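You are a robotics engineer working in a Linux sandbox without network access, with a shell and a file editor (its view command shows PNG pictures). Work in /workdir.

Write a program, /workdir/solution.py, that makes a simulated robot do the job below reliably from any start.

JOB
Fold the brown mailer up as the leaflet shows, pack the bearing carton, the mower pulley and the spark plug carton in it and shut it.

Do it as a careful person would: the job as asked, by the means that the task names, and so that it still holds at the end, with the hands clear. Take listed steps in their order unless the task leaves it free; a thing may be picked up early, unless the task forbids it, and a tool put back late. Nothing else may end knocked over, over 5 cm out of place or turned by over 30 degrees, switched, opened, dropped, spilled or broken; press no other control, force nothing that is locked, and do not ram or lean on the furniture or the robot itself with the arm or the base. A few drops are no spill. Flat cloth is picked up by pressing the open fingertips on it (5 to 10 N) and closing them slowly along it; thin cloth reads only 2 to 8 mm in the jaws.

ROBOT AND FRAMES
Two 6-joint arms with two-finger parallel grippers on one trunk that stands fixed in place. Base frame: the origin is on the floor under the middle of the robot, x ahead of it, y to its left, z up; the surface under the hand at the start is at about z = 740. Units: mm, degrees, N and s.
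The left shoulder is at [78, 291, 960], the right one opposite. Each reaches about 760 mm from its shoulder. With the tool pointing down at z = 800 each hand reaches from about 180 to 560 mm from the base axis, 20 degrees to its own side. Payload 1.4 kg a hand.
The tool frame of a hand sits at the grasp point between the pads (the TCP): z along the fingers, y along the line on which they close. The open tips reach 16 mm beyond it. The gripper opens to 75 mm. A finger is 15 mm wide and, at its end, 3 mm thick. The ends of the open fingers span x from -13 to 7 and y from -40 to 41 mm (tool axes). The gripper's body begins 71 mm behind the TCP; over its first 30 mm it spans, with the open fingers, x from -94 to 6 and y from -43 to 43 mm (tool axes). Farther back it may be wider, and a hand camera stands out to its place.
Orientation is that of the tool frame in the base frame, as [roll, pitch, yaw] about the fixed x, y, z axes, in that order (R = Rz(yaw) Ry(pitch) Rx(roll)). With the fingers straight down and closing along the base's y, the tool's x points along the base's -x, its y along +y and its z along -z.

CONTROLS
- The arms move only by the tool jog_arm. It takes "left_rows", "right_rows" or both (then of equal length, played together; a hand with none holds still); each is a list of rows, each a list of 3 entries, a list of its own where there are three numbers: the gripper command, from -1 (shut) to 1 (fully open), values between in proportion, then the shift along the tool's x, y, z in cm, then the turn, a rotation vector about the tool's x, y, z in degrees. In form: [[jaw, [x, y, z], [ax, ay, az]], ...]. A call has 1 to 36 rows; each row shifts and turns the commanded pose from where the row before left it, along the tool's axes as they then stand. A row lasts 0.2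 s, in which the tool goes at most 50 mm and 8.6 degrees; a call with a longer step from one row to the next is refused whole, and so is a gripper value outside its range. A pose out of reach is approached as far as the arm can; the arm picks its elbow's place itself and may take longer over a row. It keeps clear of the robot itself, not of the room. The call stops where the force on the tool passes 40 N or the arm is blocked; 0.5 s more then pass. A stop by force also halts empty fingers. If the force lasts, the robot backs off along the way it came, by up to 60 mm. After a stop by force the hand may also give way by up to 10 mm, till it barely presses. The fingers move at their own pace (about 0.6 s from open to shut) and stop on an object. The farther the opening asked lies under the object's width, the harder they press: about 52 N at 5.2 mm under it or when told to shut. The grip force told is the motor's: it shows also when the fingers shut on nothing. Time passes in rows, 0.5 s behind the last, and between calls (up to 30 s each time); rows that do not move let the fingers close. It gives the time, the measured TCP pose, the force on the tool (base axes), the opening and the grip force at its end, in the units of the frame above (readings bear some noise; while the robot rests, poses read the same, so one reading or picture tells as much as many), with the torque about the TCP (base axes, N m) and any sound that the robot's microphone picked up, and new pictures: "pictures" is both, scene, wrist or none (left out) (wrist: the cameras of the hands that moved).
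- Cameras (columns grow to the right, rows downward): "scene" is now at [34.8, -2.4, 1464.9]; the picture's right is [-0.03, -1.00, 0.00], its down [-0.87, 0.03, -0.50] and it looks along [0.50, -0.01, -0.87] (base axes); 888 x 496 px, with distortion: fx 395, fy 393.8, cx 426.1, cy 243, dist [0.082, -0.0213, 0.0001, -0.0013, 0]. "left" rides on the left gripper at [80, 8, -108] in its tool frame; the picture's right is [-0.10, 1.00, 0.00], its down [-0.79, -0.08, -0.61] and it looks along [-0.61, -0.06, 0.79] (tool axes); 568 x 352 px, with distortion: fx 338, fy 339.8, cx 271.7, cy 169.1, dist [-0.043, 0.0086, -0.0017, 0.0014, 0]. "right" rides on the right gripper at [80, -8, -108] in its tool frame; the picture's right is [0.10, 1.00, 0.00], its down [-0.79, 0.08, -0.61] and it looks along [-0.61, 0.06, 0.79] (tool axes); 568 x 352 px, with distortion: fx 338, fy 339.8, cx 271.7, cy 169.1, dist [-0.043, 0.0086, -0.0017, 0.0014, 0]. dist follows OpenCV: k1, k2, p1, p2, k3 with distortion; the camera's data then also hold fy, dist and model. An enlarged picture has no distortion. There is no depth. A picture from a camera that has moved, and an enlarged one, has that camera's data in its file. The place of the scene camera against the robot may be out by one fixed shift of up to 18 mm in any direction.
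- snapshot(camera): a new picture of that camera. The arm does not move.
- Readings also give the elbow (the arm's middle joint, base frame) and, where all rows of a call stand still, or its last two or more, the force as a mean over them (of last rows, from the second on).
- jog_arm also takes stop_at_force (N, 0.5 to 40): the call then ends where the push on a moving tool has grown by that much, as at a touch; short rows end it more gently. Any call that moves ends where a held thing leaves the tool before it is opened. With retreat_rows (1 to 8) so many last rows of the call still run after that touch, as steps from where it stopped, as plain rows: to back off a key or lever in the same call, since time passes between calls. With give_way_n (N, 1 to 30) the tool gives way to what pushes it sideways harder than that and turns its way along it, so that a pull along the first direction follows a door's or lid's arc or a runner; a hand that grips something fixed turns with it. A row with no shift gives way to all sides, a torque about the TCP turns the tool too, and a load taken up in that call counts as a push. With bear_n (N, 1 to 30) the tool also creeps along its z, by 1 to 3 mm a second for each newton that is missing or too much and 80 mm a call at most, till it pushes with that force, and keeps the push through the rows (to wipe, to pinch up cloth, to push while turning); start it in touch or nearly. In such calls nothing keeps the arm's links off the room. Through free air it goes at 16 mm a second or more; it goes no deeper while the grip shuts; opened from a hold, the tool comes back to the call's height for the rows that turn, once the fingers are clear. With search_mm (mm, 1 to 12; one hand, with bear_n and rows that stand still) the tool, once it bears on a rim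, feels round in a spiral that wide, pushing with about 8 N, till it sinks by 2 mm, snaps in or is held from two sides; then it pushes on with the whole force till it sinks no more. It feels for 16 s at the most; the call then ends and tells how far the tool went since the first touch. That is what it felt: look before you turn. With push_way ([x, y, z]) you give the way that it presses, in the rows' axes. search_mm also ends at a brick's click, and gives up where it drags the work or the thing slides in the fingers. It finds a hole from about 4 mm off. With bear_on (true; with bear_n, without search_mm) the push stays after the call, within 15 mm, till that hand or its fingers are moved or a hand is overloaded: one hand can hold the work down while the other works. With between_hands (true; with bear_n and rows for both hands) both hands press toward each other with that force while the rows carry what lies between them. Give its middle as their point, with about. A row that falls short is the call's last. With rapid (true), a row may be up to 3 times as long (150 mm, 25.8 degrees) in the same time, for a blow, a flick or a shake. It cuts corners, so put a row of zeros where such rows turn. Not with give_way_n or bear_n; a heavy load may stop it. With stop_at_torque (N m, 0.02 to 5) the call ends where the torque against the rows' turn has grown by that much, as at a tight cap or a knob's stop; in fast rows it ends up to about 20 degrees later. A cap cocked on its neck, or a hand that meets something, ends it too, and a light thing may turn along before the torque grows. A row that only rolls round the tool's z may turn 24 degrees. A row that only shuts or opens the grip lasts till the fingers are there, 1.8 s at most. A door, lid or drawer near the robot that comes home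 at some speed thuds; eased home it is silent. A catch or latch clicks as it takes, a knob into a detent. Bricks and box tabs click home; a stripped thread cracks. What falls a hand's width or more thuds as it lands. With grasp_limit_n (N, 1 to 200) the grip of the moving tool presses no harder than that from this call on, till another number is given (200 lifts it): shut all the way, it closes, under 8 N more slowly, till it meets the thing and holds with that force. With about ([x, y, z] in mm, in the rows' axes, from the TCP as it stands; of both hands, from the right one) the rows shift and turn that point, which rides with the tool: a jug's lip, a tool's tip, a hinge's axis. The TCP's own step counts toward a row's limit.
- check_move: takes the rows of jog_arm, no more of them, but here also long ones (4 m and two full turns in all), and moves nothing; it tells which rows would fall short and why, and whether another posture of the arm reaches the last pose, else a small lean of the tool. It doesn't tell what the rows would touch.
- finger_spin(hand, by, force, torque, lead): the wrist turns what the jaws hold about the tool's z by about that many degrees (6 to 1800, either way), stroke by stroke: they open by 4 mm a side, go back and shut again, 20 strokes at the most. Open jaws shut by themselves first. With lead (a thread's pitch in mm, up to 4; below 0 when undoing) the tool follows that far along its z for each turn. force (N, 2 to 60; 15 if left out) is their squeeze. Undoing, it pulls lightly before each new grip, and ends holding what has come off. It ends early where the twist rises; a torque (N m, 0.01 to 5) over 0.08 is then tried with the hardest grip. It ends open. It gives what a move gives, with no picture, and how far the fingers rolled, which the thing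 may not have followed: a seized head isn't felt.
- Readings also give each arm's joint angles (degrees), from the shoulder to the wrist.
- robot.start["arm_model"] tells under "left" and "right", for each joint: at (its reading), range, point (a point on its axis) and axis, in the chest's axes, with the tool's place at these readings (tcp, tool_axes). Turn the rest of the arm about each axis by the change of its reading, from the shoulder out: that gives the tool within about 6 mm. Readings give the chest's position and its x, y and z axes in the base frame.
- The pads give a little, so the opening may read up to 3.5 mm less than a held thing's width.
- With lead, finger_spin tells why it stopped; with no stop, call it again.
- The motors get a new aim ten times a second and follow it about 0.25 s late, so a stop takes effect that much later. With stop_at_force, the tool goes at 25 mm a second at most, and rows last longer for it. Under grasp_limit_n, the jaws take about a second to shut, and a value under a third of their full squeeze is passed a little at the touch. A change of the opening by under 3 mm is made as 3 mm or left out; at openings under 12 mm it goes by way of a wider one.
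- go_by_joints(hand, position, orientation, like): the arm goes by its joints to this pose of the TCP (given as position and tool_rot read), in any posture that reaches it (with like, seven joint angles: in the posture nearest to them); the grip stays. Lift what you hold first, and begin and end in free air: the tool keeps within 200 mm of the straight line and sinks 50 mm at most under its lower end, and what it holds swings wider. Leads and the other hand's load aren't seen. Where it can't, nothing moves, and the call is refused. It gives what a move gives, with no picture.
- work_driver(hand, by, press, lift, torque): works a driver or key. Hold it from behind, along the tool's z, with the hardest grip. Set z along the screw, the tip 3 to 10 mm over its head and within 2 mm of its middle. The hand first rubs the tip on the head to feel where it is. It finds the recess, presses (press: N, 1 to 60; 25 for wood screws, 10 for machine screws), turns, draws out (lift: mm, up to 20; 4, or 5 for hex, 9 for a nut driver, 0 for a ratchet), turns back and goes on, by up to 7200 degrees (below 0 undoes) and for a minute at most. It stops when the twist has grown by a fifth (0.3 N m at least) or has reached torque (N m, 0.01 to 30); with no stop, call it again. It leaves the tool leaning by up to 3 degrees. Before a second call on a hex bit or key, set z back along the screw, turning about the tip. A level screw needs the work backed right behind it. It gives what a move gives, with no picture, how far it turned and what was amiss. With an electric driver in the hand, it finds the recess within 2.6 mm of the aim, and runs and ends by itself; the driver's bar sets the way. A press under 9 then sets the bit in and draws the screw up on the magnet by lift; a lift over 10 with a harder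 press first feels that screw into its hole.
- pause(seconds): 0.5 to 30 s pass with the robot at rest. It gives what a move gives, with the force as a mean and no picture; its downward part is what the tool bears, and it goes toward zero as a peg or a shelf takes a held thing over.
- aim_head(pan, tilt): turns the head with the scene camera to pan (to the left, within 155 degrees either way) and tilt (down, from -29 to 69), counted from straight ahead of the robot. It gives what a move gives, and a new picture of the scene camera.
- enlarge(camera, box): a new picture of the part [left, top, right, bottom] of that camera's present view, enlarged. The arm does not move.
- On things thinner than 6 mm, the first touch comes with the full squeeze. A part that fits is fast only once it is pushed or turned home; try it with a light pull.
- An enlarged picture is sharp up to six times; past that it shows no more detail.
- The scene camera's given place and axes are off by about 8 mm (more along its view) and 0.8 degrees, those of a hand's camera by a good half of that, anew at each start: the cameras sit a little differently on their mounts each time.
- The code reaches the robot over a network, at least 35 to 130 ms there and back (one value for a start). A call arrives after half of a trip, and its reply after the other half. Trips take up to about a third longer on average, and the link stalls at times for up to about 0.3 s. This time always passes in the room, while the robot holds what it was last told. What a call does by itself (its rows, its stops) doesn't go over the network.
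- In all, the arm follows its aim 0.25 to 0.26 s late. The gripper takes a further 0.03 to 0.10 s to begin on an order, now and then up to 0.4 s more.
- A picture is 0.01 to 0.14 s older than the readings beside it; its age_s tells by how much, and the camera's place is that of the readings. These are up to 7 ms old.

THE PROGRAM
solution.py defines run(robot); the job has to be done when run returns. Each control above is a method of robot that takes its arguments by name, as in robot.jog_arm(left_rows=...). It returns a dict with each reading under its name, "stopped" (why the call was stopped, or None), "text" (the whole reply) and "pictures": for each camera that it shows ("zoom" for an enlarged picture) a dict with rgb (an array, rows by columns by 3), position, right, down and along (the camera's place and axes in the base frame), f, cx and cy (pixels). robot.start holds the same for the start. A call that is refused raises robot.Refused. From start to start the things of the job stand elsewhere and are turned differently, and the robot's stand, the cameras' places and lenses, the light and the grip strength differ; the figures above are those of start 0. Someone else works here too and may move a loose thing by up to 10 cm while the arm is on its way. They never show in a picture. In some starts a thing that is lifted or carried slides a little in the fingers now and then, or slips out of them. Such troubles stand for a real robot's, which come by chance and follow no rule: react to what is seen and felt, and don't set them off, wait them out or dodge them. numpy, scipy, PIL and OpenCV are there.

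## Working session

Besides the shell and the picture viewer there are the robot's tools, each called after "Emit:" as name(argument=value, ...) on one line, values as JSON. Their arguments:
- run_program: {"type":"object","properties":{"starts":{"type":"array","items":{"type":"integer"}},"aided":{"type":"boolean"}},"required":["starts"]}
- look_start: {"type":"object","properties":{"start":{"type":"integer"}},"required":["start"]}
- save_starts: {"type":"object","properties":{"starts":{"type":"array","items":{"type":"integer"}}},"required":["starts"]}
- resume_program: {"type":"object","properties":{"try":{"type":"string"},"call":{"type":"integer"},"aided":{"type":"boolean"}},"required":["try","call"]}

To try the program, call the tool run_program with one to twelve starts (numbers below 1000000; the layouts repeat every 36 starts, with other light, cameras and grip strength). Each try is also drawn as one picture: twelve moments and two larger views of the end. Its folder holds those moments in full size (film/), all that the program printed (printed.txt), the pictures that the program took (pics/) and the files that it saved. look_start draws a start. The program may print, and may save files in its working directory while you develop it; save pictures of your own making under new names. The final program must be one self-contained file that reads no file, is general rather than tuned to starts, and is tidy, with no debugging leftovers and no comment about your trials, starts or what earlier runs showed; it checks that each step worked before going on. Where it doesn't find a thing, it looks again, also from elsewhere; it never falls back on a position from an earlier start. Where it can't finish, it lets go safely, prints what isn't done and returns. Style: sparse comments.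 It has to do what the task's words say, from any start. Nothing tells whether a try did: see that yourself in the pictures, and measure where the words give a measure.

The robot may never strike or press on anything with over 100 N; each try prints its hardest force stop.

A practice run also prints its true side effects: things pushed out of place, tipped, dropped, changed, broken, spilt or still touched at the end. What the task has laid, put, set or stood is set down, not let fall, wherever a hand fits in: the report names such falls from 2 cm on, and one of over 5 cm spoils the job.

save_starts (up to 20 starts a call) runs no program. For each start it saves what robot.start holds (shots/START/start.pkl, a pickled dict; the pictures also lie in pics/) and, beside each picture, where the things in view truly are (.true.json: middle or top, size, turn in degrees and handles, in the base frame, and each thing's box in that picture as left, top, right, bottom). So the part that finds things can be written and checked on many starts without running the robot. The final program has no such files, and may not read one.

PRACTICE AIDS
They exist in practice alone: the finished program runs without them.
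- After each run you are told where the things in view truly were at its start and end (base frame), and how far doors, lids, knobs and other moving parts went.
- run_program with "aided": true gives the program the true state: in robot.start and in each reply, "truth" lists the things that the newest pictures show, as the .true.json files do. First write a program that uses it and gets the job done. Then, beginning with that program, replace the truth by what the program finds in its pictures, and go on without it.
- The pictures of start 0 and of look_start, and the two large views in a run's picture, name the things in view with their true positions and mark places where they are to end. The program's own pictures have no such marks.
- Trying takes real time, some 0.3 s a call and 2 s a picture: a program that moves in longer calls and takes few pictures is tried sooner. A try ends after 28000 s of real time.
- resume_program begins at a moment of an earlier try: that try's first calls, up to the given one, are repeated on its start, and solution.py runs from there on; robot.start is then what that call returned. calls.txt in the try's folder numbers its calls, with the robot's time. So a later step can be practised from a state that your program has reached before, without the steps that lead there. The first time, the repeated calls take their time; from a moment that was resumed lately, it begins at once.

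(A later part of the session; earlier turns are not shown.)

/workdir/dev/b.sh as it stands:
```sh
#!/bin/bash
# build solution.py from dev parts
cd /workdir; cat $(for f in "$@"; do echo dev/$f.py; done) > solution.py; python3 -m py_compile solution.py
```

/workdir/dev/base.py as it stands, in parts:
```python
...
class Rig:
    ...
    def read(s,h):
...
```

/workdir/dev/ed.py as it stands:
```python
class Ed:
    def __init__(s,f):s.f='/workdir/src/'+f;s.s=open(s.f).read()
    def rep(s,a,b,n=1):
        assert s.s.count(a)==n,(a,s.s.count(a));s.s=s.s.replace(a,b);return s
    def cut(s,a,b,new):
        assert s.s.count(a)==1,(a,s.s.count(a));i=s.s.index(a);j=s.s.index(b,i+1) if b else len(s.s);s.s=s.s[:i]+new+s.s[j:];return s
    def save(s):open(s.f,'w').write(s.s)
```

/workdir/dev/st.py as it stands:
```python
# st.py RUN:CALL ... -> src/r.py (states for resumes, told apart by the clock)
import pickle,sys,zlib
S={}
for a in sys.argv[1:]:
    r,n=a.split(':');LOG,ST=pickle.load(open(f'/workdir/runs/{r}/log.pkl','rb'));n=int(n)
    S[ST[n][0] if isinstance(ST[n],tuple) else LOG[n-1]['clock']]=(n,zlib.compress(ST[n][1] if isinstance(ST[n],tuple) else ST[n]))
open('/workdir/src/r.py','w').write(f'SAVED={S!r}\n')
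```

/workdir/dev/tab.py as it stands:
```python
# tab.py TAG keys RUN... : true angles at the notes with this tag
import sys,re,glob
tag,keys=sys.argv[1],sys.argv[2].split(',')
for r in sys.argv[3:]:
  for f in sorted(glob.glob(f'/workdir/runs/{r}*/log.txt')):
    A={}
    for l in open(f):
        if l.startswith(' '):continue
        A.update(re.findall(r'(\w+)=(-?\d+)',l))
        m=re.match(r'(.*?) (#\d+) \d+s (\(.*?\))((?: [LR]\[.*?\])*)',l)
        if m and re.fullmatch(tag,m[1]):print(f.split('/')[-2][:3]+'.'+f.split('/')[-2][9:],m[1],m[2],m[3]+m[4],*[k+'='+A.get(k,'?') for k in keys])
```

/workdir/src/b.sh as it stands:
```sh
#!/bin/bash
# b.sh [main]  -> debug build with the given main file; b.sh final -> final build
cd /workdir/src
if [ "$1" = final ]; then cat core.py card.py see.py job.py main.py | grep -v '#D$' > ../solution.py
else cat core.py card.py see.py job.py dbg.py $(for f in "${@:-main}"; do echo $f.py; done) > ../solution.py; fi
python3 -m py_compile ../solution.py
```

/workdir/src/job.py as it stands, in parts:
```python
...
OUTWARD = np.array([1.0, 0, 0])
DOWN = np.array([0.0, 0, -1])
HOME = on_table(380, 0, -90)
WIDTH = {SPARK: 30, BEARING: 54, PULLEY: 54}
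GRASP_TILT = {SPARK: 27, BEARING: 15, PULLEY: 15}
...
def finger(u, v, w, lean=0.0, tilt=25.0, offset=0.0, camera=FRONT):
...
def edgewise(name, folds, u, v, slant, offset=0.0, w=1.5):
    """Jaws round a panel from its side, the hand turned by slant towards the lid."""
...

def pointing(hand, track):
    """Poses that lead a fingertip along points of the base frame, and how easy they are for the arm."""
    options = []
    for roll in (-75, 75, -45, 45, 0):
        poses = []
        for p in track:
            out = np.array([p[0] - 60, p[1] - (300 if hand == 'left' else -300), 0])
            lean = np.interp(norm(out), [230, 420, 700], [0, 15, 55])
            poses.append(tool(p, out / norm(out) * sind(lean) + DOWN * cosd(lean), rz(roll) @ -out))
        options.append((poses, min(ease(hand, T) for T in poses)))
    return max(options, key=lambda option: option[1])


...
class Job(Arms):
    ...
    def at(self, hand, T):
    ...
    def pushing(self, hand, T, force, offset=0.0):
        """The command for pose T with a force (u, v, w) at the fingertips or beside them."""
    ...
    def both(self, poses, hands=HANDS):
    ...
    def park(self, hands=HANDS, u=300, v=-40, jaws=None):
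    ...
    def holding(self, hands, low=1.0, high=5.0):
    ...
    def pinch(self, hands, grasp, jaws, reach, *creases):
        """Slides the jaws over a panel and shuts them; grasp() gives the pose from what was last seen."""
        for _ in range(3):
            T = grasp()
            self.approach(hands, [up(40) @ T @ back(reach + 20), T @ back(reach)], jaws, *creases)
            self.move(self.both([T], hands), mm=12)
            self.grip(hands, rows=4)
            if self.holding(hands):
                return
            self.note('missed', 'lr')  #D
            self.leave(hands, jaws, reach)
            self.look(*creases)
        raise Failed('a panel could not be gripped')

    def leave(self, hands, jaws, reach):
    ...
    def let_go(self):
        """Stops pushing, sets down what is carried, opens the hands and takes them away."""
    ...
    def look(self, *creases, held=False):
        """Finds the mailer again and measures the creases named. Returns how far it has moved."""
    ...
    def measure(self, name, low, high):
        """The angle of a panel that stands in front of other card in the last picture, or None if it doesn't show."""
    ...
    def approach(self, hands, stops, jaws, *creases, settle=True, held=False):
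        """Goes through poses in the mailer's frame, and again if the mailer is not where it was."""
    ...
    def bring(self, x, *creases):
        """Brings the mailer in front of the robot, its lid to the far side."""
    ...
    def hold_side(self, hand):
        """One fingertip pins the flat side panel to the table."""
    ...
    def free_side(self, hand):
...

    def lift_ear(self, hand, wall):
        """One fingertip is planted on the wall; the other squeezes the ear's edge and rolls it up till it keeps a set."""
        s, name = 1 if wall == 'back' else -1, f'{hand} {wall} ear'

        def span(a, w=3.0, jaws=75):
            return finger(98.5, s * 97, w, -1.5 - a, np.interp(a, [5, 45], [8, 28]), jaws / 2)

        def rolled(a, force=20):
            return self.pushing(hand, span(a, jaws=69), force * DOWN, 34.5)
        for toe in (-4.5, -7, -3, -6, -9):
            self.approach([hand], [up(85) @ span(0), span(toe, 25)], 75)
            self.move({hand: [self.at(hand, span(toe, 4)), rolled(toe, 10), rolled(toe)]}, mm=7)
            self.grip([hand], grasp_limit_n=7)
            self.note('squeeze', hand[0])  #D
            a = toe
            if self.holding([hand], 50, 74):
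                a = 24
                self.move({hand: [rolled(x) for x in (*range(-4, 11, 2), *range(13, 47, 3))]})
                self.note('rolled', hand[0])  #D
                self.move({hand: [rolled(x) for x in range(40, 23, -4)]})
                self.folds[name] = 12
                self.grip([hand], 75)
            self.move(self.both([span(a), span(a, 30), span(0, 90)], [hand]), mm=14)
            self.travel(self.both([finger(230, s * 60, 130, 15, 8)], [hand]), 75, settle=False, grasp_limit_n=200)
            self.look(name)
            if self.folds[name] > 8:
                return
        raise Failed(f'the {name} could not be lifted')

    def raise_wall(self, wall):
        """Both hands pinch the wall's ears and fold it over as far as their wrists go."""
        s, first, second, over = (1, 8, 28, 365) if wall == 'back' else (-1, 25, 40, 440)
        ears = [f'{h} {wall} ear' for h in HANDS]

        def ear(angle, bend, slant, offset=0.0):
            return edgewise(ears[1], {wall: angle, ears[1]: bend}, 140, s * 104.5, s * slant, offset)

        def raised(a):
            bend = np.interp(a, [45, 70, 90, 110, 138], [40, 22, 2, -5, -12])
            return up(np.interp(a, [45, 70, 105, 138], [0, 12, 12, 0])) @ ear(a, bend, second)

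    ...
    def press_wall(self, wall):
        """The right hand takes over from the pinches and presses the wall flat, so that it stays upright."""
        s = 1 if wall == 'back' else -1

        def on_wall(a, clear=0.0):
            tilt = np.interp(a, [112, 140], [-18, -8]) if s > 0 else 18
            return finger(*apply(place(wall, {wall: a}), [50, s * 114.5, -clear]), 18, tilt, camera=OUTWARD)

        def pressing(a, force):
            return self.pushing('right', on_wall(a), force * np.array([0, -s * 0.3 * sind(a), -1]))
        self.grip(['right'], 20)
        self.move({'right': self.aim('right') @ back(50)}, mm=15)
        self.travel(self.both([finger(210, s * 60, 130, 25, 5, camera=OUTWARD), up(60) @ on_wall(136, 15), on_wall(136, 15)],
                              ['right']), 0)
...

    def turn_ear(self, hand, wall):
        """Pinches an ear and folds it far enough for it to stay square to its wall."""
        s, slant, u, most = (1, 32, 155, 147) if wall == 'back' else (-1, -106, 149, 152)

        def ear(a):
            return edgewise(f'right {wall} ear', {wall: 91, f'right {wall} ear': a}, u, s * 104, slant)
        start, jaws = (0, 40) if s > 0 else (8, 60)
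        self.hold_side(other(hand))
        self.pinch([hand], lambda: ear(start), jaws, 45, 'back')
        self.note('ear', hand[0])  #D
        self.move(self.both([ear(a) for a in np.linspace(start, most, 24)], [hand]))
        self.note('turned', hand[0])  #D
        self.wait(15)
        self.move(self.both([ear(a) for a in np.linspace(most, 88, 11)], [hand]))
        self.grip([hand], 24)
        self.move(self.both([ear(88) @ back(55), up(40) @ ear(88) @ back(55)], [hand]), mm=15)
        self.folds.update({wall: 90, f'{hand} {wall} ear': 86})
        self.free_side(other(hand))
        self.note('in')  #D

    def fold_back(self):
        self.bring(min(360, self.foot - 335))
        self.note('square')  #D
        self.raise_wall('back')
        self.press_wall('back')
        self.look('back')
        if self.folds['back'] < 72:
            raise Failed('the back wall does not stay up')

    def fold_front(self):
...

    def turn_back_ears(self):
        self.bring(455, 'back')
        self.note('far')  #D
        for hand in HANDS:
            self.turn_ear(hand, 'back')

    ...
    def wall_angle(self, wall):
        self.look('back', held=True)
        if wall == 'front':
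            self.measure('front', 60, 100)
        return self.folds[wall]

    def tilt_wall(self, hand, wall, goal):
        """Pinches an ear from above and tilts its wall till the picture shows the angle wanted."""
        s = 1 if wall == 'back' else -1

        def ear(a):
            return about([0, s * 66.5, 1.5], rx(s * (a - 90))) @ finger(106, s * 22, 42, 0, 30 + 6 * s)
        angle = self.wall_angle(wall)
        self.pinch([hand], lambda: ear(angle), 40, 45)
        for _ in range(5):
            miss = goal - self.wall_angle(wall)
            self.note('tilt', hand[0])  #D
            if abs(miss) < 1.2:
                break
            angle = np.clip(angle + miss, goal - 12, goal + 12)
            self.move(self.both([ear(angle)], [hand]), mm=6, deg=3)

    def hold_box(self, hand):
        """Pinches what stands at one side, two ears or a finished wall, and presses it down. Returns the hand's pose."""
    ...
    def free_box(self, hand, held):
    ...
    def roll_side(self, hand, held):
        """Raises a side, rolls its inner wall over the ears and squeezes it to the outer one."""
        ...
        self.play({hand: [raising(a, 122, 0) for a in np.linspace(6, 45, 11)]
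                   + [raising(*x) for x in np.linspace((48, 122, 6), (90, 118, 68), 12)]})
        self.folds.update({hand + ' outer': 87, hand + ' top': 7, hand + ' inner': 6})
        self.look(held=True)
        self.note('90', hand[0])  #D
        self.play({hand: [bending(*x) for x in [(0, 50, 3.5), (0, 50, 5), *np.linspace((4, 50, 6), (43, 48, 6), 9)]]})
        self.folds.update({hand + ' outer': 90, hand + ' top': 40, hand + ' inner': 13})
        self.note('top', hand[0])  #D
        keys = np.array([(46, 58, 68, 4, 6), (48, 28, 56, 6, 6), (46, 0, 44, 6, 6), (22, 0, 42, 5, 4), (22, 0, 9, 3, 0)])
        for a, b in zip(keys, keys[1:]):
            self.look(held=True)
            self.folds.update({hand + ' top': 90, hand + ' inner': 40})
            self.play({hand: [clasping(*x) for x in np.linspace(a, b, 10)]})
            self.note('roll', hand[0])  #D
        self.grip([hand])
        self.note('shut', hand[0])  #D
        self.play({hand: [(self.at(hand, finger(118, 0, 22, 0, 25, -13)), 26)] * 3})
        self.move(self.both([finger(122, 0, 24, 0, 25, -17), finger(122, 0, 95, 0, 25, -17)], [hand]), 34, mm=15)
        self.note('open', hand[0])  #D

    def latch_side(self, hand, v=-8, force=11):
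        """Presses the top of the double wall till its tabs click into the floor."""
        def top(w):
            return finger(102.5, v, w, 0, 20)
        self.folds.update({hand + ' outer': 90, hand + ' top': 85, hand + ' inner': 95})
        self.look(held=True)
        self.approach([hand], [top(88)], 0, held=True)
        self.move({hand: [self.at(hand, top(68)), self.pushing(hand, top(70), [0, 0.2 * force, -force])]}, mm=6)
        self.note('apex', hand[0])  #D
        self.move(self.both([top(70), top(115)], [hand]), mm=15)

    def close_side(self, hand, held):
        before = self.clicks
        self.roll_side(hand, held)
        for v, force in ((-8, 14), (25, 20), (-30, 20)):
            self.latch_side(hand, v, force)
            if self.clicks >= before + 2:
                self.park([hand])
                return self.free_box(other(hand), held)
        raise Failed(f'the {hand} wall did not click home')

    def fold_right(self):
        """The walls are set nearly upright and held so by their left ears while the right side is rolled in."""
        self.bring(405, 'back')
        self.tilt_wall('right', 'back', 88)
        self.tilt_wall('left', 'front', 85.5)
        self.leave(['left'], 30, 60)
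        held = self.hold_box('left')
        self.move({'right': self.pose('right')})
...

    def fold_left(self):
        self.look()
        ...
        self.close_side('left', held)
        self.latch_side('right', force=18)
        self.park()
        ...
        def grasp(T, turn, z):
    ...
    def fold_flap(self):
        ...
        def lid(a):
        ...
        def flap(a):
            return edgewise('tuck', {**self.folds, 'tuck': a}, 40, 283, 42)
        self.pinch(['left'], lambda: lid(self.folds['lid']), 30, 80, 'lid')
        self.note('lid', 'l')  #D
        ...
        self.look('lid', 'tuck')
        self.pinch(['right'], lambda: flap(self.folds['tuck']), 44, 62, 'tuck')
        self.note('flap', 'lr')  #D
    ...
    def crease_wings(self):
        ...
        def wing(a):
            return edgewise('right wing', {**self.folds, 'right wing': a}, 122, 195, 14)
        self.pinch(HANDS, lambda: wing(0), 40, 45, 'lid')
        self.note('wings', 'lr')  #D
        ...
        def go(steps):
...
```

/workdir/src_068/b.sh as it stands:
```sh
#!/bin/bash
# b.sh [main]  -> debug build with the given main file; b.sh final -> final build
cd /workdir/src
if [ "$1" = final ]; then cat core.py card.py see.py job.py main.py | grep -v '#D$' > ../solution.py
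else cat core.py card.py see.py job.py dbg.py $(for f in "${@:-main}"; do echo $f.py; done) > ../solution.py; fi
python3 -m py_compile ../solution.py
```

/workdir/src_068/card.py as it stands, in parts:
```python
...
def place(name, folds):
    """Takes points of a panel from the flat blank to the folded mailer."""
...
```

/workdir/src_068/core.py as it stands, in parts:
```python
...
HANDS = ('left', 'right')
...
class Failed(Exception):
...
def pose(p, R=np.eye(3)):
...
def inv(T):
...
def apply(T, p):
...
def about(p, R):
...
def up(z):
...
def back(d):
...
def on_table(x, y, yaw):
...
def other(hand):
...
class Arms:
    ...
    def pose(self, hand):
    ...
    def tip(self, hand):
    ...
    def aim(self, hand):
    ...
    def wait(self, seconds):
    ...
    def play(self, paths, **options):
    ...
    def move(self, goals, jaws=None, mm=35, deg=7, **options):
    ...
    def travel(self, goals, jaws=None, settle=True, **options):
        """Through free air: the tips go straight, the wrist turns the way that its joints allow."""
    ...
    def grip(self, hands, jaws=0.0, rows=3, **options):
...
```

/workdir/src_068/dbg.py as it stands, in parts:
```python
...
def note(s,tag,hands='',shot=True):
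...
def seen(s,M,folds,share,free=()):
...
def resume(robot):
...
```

```bash
cd /workdir; cp -r src src_072; python3 - <<'E'
exec(open('/workdir/dev/ed.py').read())
e=Ed('job.py')
e.cut("    def lift_ear(self","    def turn_ear(self",'''    def lift_ear(self, hand, wall):
        """One fingertip is planted on the wall; the other squeezes the ear's edge and rolls it up till it keeps a set."""
        s, name = SIGN[wall], f'{hand} {wall} ear'

        def span(a, w=3.0, jaws=75):
            return finger(98.5, s * 97, w, -1.5 - a, np.interp(a, [15, 45], [8, 28]), jaws / 2)

        def rolled(a, force=21):
            return self.pushing(hand, span(a, jaws=69), force * DOWN, 34.5)
        for a in (-6.5, -8, -5, -7, -9.5, -6):
            self.approach([hand], [up(85) @ span(0), span(a, 25)], 75)
            self.move({hand: [self.at(hand, span(a, 4)), rolled(a, 10), rolled(a)]}, mm=7)
            self.grip([hand], grasp_limit_n=7)
            self.note('squeeze', hand[0])  #D
            if self.holding([hand], 48, 74):
                a = 36
                self.move({hand: [rolled(x) for x in (*range(-4, 47, 3), 41, a)]})
                self.note('rolled', hand[0])  #D
            self.folds[name] = 20 * self.holding([hand], 45, 70)
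            if self.folds[name]:
                self.grip([hand], 75)
            self.move(self.both([span(a), span(a, 35), span(0, 95)], [hand]), mm=14)
            self.travel(self.both([finger(230, s * 60, 130, 15, 8)], [hand]), 75, settle=False, grasp_limit_n=200)
            self.look(name)
            if self.folds[name] > 10:
                return
        raise Failed(f'the {name} could not be lifted')

    def take_ears(self, wall):
        """Both hands get under the ears of a flat wall, pinch them, raise it halfway and turn to a better grip."""
        s, ears, first = SIGN[wall], [f'{h} {wall} ear' for h in HANDS], 8 if wall == 'back' else 25

        def scoop(u, w):
            return finger(u, s * 104, w, 40, 0, -37.5)
        for hand, name in zip(HANDS, ears):
            if self.folds.get(name, 0) <= 10:
                self.lift_ear(hand, wall)
        self.approach(HANDS, [scoop(195, 70), scoop(190, 25)], 75, *ears)
        self.move(self.both([scoop(185, 4), scoop(152, 4), by_ear(wall, 0, 40, first, -37.5)]), mm=8)
        self.play({h: [(self.at(h, by_ear(wall, 0, 40, first, -k / 2)), k) for k in (64, 52, 41, 30, 20, 11, 0, 0, 0, 0)]
                   for h in HANDS})
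        self.note('pinch', 'lr')  #D
        if not self.holding(HANDS):
            return
        self.move(self.both([by_ear(wall, a, 40, first) for a in np.linspace(5, 42, 9)]))
        for h in HANDS:
            self.grip([h], 11)
            self.move(self.both([by_ear(wall, 42, 40, f) for f in np.linspace(first, SLANT[wall], 6)], [h]))
            self.grip([h], rows=4)
        self.folds[wall] = 42
        self.note('regrip', 'lr')  #D

    def turn_wall(self, wall):
        """The hands fold a wall over by its ears, as far as their wrists go."""
        def raised(hand, a):
            bend = np.interp(a, [45, 70, 90, 110, 138], [40, 22, 2, -5, -12])
            T = up(np.interp(a, [45, 70, 105, 135], [0, 12, 12, 0])) @ by_ear(wall, a, bend, SLANT[wall])
            return self.pushing(hand, T, np.interp(a, [115, 139], [0, 3]) * DOWN)
        self.move({h: [raised(h, a) for a in np.linspace(self.folds[wall], 85, 10)] for h in HANDS})
        self.M = on_table(365 if wall == 'back' else 430, 0, -90)
        self.move({h: raised(h, 85) for h in HANDS}, mm=15)
        self.move({h: [raised(h, a) for a in np.linspace(90, 139, 11)] for h in HANDS})
        self.folds.update({wall: 137, **{f'{h} {wall} ear': -10 for h in HANDS}})
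        self.note('over', 'lr')  #D

    def press_wall(self, wall):
        """A right fingertip takes over and presses the wall farther, so that it will stay upright. Returns whether it did."""
        s = SIGN[wall]

        def on_wall(a, r=54.0, clear=0.0):
            tilt = np.interp(a, [112, 140], [-18, -8]) if s > 0 else 18
            return finger(*apply(place(wall, {wall: a}), [50, s * (66.5 + r), -clear]), 18, tilt, camera=OUTWARD)

        def pressing(a, force, r=54.0):
            return self.pushing('right', on_wall(a, r), force * np.array([0, -s * 0.38, -1]))

        def felt():
            _, v, w = apply(inv(self.M), self.tip('right')) - [0, s * 66.5, 1.5]
            return np.degrees(np.arctan2(w, s * v)) - 1, np.hypot(v, w)
        self.grip(['right'], 20)
        self.move({'right': self.aim('right') @ back(50)}, mm=15)
        self.travel(self.both([finger(210, s * 60, 130, 25, 5, camera=OUTWARD), up(60) @ on_wall(135, clear=15),
                               on_wall(135, clear=15)], ['right']), 0)
        self.look(held=True)
        self.note('one hand', 'lr')  #D
        self.move({'right': [self.at('right', on_wall(136)), pressing(138, 13)]}, mm=7)
        self.note('on wall', 'lr')  #D
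        self.grip(['left'], 20)
        self.move({'left': self.aim('left') @ back(50)}, mm=15)
        self.note('let go', 'r')  #D
        self.look(held=True)
        self.hold_side('left')
        self.look(held=True)
        for force in (13, 15.5, 18, 20.5, 23, 25):
            self.move({'right': pressing(148, force, np.clip(felt()[1], 45, 58))}, mm=5)
            angle, r = felt()
            self.note('force %.0f felt %.0f r%.0f' % (force, angle, r), 'r')  #D
            if angle > 146.5:
                break
        self.wait(5)
        self.note('flat', 'r')  #D
        self.move({'right': [pressing(a, np.interp(a, [112, 145], [0, 10])) for a in np.linspace(145, 110, 12)]}, mm=7)
        self.move(self.both([on_wall(100, clear=8), up(70) @ on_wall(100, clear=15)], ['right']), mm=15)
        self.folds.update({wall: 90, **{f'{h} {wall} ear': -4 for h in HANDS}})
        self.travel(self.both([finger(220, s * 60, 130, 25, 5, camera=OUTWARD)], ['right']), settle=False)
        self.free_side('left')
        self.note('up')  #D
        return angle > 143 and r > 28

    def fold_wall(self, wall):
        """Takes a wall from where it is to where it stands upright by itself."""
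        ears = [f'{h} {wall} ear' for h in HANDS]
        for _ in range(4):
            self.park(jaws=75)
            if self.folds.get(wall, 0) < 30:
                self.take_ears(wall)
            else:
                self.pinch(HANDS, lambda k: by_ear(wall, self.folds[wall], k, SLANT[wall]), 50, 45)
            if self.holding(HANDS):
                self.turn_wall(wall)
            if not self.holding(HANDS):
                self.let_go()
            elif self.press_wall(wall) and self.wall_angle(wall) > (70 if wall == 'back' else 82):
                return
            self.look(wall, *ears)
            self.wall_angle(wall)
        raise Failed(f'the {wall} wall does not stay up')

''')
e.rep("""def pointing(hand""","""def by_ear(wall, angle, bend, slant, offset=0.0):
    name, s = f'right {wall} ear', SIGN[wall]
    return edgewise(name, {wall: angle, name: bend}, 140, s * 104.5, s * slant, offset)


def pointing(hand""")
e.rep("""WIDTH = {""","""SIGN = {'back': 1, 'front': -1}
SLANT = {'back': 28, 'front': 44}
WIDTH = {""")
e.cut("    def fold_back(self)","    def turn_back_ears",'''    def fold_back(self):
        self.bring(min(360, self.foot - 335))
        self.note('square')  #D
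        self.fold_wall('back')

    def fold_front(self):
        self.fold_wall('front')

''')
e.rep("""grasp() gives the pose from what was last seen.\"\"\"
        for _ in range(3):
            T = grasp()
""","""grasp(k) gives the pose if it is k degrees off what was seen.\"\"\"
        for k in (0, -14, 14, 0):
            T = grasp(k)
""")
e.rep("start, jaws = (0, 40) if s > 0 else (8, 60)","start, jaws = (-3, 42) if s > 0 else (6, 60)")
e.rep("lambda: ear(start)","lambda k: ear(start + k)")
e.rep("lambda: ear(angle), 40","lambda k: ear(angle + k / 2), 40")
e.rep("lambda: lid(self.folds['lid'])","lambda k: lid(self.folds['lid'] + k / 2)")
e.rep("lambda: flap(self.folds['tuck'])","lambda k: flap(self.folds['tuck'] + k)")
e.rep("lambda: wing(0)","lambda k: wing(k - 3)")
e.rep("""        self.look('back', held=True)
        if wall == 'front':
            self.measure('front', 60, 100)
        return self.folds[wall]""","""        self.look(*{'back'} & set(self.folds), held=True)
        if wall == 'front':
            self.measure('front', 30, 105)
        return self.folds.get(wall, 0)""")
e.rep("""        s = 1 if wall == 'back' else -1

        def ear(a):
            return about(""","""        s = SIGN[wall]

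        def ear(a):
            return about(""")
e.rep("(22, 0, 42, 5, 4), (22, 0, 9, 3, 0)])","(27, 0, 42, 5, 4), (28, 0, 13, 2, 0)])")
e.cut("        self.grip([hand])\n        self.note('shut'","    def latch_side",'''
    def iron_side(self, hand):
        """With a light squeeze on the double wall the pads slide down it and draw its tabs into the floor."""
        self.grip([hand], grasp_limit_n=10)
        self.note('shut', hand[0])  #D
        self.move({hand: self.pushing(hand, finger(105, -3, 8, 0, 27), 17 * DOWN)}, mm=7)
        self.note('ironed', hand[0])  #D
        self.move({hand: self.pose(hand)}, mm=12)
        self.grip([hand], 30, grasp_limit_n=200)
        self.move(self.both([finger(104, -3, 20, 0, 27), finger(104, -3, 95, 0, 27)], [hand]), mm=15)
        self.note('open', hand[0])  #D

''')
e.cut("    def close_side(self","    def fold_right",'''    def close_side(self, hand, held):
        before = self.clicks
        self.roll_side(hand, held)
        for force in (14, 18, 22):
            self.iron_side(hand)
            self.latch_side(hand, force)
            if self.clicks >= before + 2:
                self.park([hand])
                return self.free_box(other(hand), held)
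            self.travel(self.both([finger(100, -3, 95, 0, 27)], [hand]), 60)
            self.move(self.both([finger(100, -3, 36, 0, 27)], [hand]), mm=12)
            self.play({hand: [(self.at(hand, finger(u, -3, 36, 0, 27)), k) for u, k in np.linspace((100, 60), (105, 14), 8)]})
        raise Failed(f'the {hand} wall did not click home')

''')
e.rep("def latch_side(self, hand, v=-8, force=11):","def latch_side(self, hand, force):")
e.rep("finger(102.5, v, w, 0, 20)","finger(103.5, -8, w, 0, 20)")
e.rep("self.latch_side('right', force=18)","self.latch_side('right', 16)")
e.cut("        self.tilt_wall('right', 'back', 88)","        held = self.hold_box('left')","""        for kept, loose in (('back', 'front'), ('front', 'back')):
            self.tilt_wall('right', kept, 88)
            self.tilt_wall('left', loose, 86.5)
            self.leave(['left'], 30, 60)
            if loose == 'back' or self.wall_angle(loose) > 83:
                break
            self.leave(['right'], 30, 60)
""")
e.save()
E
cat > src/m1.py <<'E'
_print=print
def print(*a,**k):
    with open('log.txt','a') as f:_print(*a,**k,file=f)
def run(robot):
    self=g=resume(robot);hand='right'
    self.travel(self.both([finger(100, -3, 95, 0, 27)], [hand]), 60)
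    self.move(self.both([finger(100, -3, 36, 0, 27)], [hand]), mm=12)
    self.play({hand: [(self.at(hand, finger(u, -3, 36, 0, 27)), k) for u, k in np.linspace((100, 60), (105, 14), 8)]})
    g.iron_side(hand);g.latch_side(hand,14)
E
python3 dev/st.py 072_start1:428; src/b.sh r m1
```

```text
(no output)
```

Emit:
resume_program(try="072_start1", call=428, aided=true)

```text
start 1: the program ran to its end; ended at 713 s after 22 calls; force stops 0; side effects: spares box left front ear is still touched; spares box left back ear is still touched; picture: runs/073_start1/film.png
truly, at the start (base frame, mm): brown mailer middle [429.0, 109.0, 741.0], turned 107.0 degrees; bearing carton middle [343.0, 512.0, 748.0], turned -20.0 degrees; brown mailer inside top [425.0, 108.0, 743.0], turned 107.0 degrees; mower pulley middle [234.0, -258.0, 748.0], turned 72.0 degrees; spark plug carton middle [298.0, 371.0, 749.0], turned 16.0 degrees; brown mailer right inner wall middle [365.0, 314.0, 741.0], turned to 0.0 degrees (shut 90.0, open 0.0); brown mailer right wall top middle [376.0, 280.0, 741.0], turned to 0.0 degrees (shut 90.0, open 0.0); brown mailer right outer wall middle [387.0, 244.0, 741.0], turned to 0.0 degrees (shut 90.0, open 0.0); brown mailer right back ear middle [294.0, 208.0, 741.0], turned to 0.0 degrees (shut 90.0, open 0.0); brown mailer right front ear middle [483.0, 267.0, 741.0], turned to -0.0 degrees (shut 90.0, open 0.0); brown mailer right lid wing middle [202.0, 166.0, 741.0], turned to 0.0 degrees (shut 90.0, open 0.0); brown mailer back wall middle [333.0, 79.0, 741.0], turned to -0.0 degrees (shut 90.0, open 0.0); brown mailer left lid wing middle [274.0, -67.0, 741.0], turned to 0.0 degrees (shut 90.0, open 0.0); brown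 mailer front wall middle [524.0, 138.0, 741.0], turned to 0.0 degrees (shut 90.0, open 0.0); brown mailer lid middle [239.0, 50.0, 741.0], turned to -0.0 degrees (shut 90.0, open 0.0); brown mailer left back ear middle [374.0, -49.0, 741.0], turned to 0.0 degrees (shut 90.0, open 0.0)
truly, at the end (base frame, mm): brown mailer middle [432.0, 14.0, 741.0], turned -89.0 degrees; bearing carton middle [343.0, 512.0, 748.0], turned -20.0 degrees; brown mailer inside top [436.0, 14.0, 743.0], turned -89.0 degrees; spark plug carton middle [362.0, 431.0, 749.0], turned 22.0 degrees; brown mailer left front ear middle [392.0, 117.0, 776.0], turned to 92.3 degrees (shut 90.0, open 0.0); brown mailer left back ear middle [469.0, 118.0, 775.0], turned to 91.8 degrees (shut 90.0, open 0.0); brown mailer left outer wall middle [431.0, 156.0, 742.0], turned to 0.6 degrees (shut 90.0, open 0.0); brown mailer right wall top middle [434.0, -92.0, 809.0], turned to 86.0 degrees (shut 90.0, open 0.0); brown mailer left wall top middle [430.0, 192.0, 742.0], turned to -0.0 degrees (shut 90.0, open 0.0); brown mailer right inner wall middle [434.0, -88.0, 776.0], turned to 93.4 degrees (shut 90.0, open 0.0); brown mailer right outer wall middle [434.0, -95.0, 775.0], turned to 89.6 degrees (shut 90.0, open 0.0); brown mailer right lid wing middle [510.0, -107.0, 874.0], turned to -10.2 degrees (shut 90.0, open 0.0); brown mailer right front ear middle [395.0, -92.0, 776.0], turned to 89.6 degrees (shut 90.0, open 0.0); brown mailer right back ear middle [471.0, -91.0, 775.0], turned to 89.6 degrees (shut 90.0, open 0.0); brown mailer left inner wall middle [430.0, 229.0, 743.0], turned to 0.1 degrees (shut 90.0, open 0.0); brown mailer left lid wing middle [503.0, 137.0, 875.0], turned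 to -0.5 degrees (shut 90.0, open 0.0)
truly, parts that move: brown mailer right inner wall turns from 90 (shut) to 0 (open) degrees: 0 at the start, -0.5 to 110.3 on the way, 93.4 at the end; brown mailer right wall top turns from 90 (shut) to 0 (open) degrees: 0 at the start, -0.6 to 98.5 on the way, 86 at the end; brown mailer right outer wall turns from 90 (shut) to 0 (open) degrees: 0 at the start, -4.7 to 90.4 on the way, 89.6 at the end; brown mailer right back ear turns from 90 (shut) to 0 (open) degrees: 0 at the start, -29.7 to 144.2 on the way, 89.6 at the end; brown mailer right front ear turns from 90 (shut) to 0 (open) degrees: -0 at the start, -18.4 to 150.9 on the way, 89.6 at the end; brown mailer right lid wing turns from 90 (shut) to 0 (open) degrees: 0 at the start, -31.7 to 0.1 on the way, -10.2 at the end; brown mailer back wall turns from 90 (shut) to 0 (open) degrees: -0 at the start, -0.5 to 148.5 on the way, 86.1 at the end; brown mailer left lid wing turns from 90 (shut) to 0 (open) degrees: 0 at the start, -0.5 to 0.1 on the way, -0.5 at the end
```

```bash
cd /workdir; cat $(ls -d runs/* | tail -1)/log.txt
```

```text
shut #437 696s (1,1,0,0/0) R[105,-1,38 e0,2,2 w9] front=86 lbe=92 lfe=92 rbe=90 rfe=90 ri=110 ro=90 rt=70 rw=-10
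 >> heard: click, click
ironed #439 700s (1,1,0,0/0) R[107,-3,13 e-30,64,51 w10] ri=98 rt=82
open #443 706s (1,1,0,0/0) R[106,-3,92 e2,0,-3 w30]
  saw 429,11,-89 e0,0,-1 0.73
  saw 429,11,-89 e0,0,-1 0.73
apex #449 711s (0,0,0,1/0) R[103,-6,69 e-16,18,32 w0] ri=93 rt=86
```

```bash
cd /workdir; src/b.sh main all
```

```text
(no output)
```

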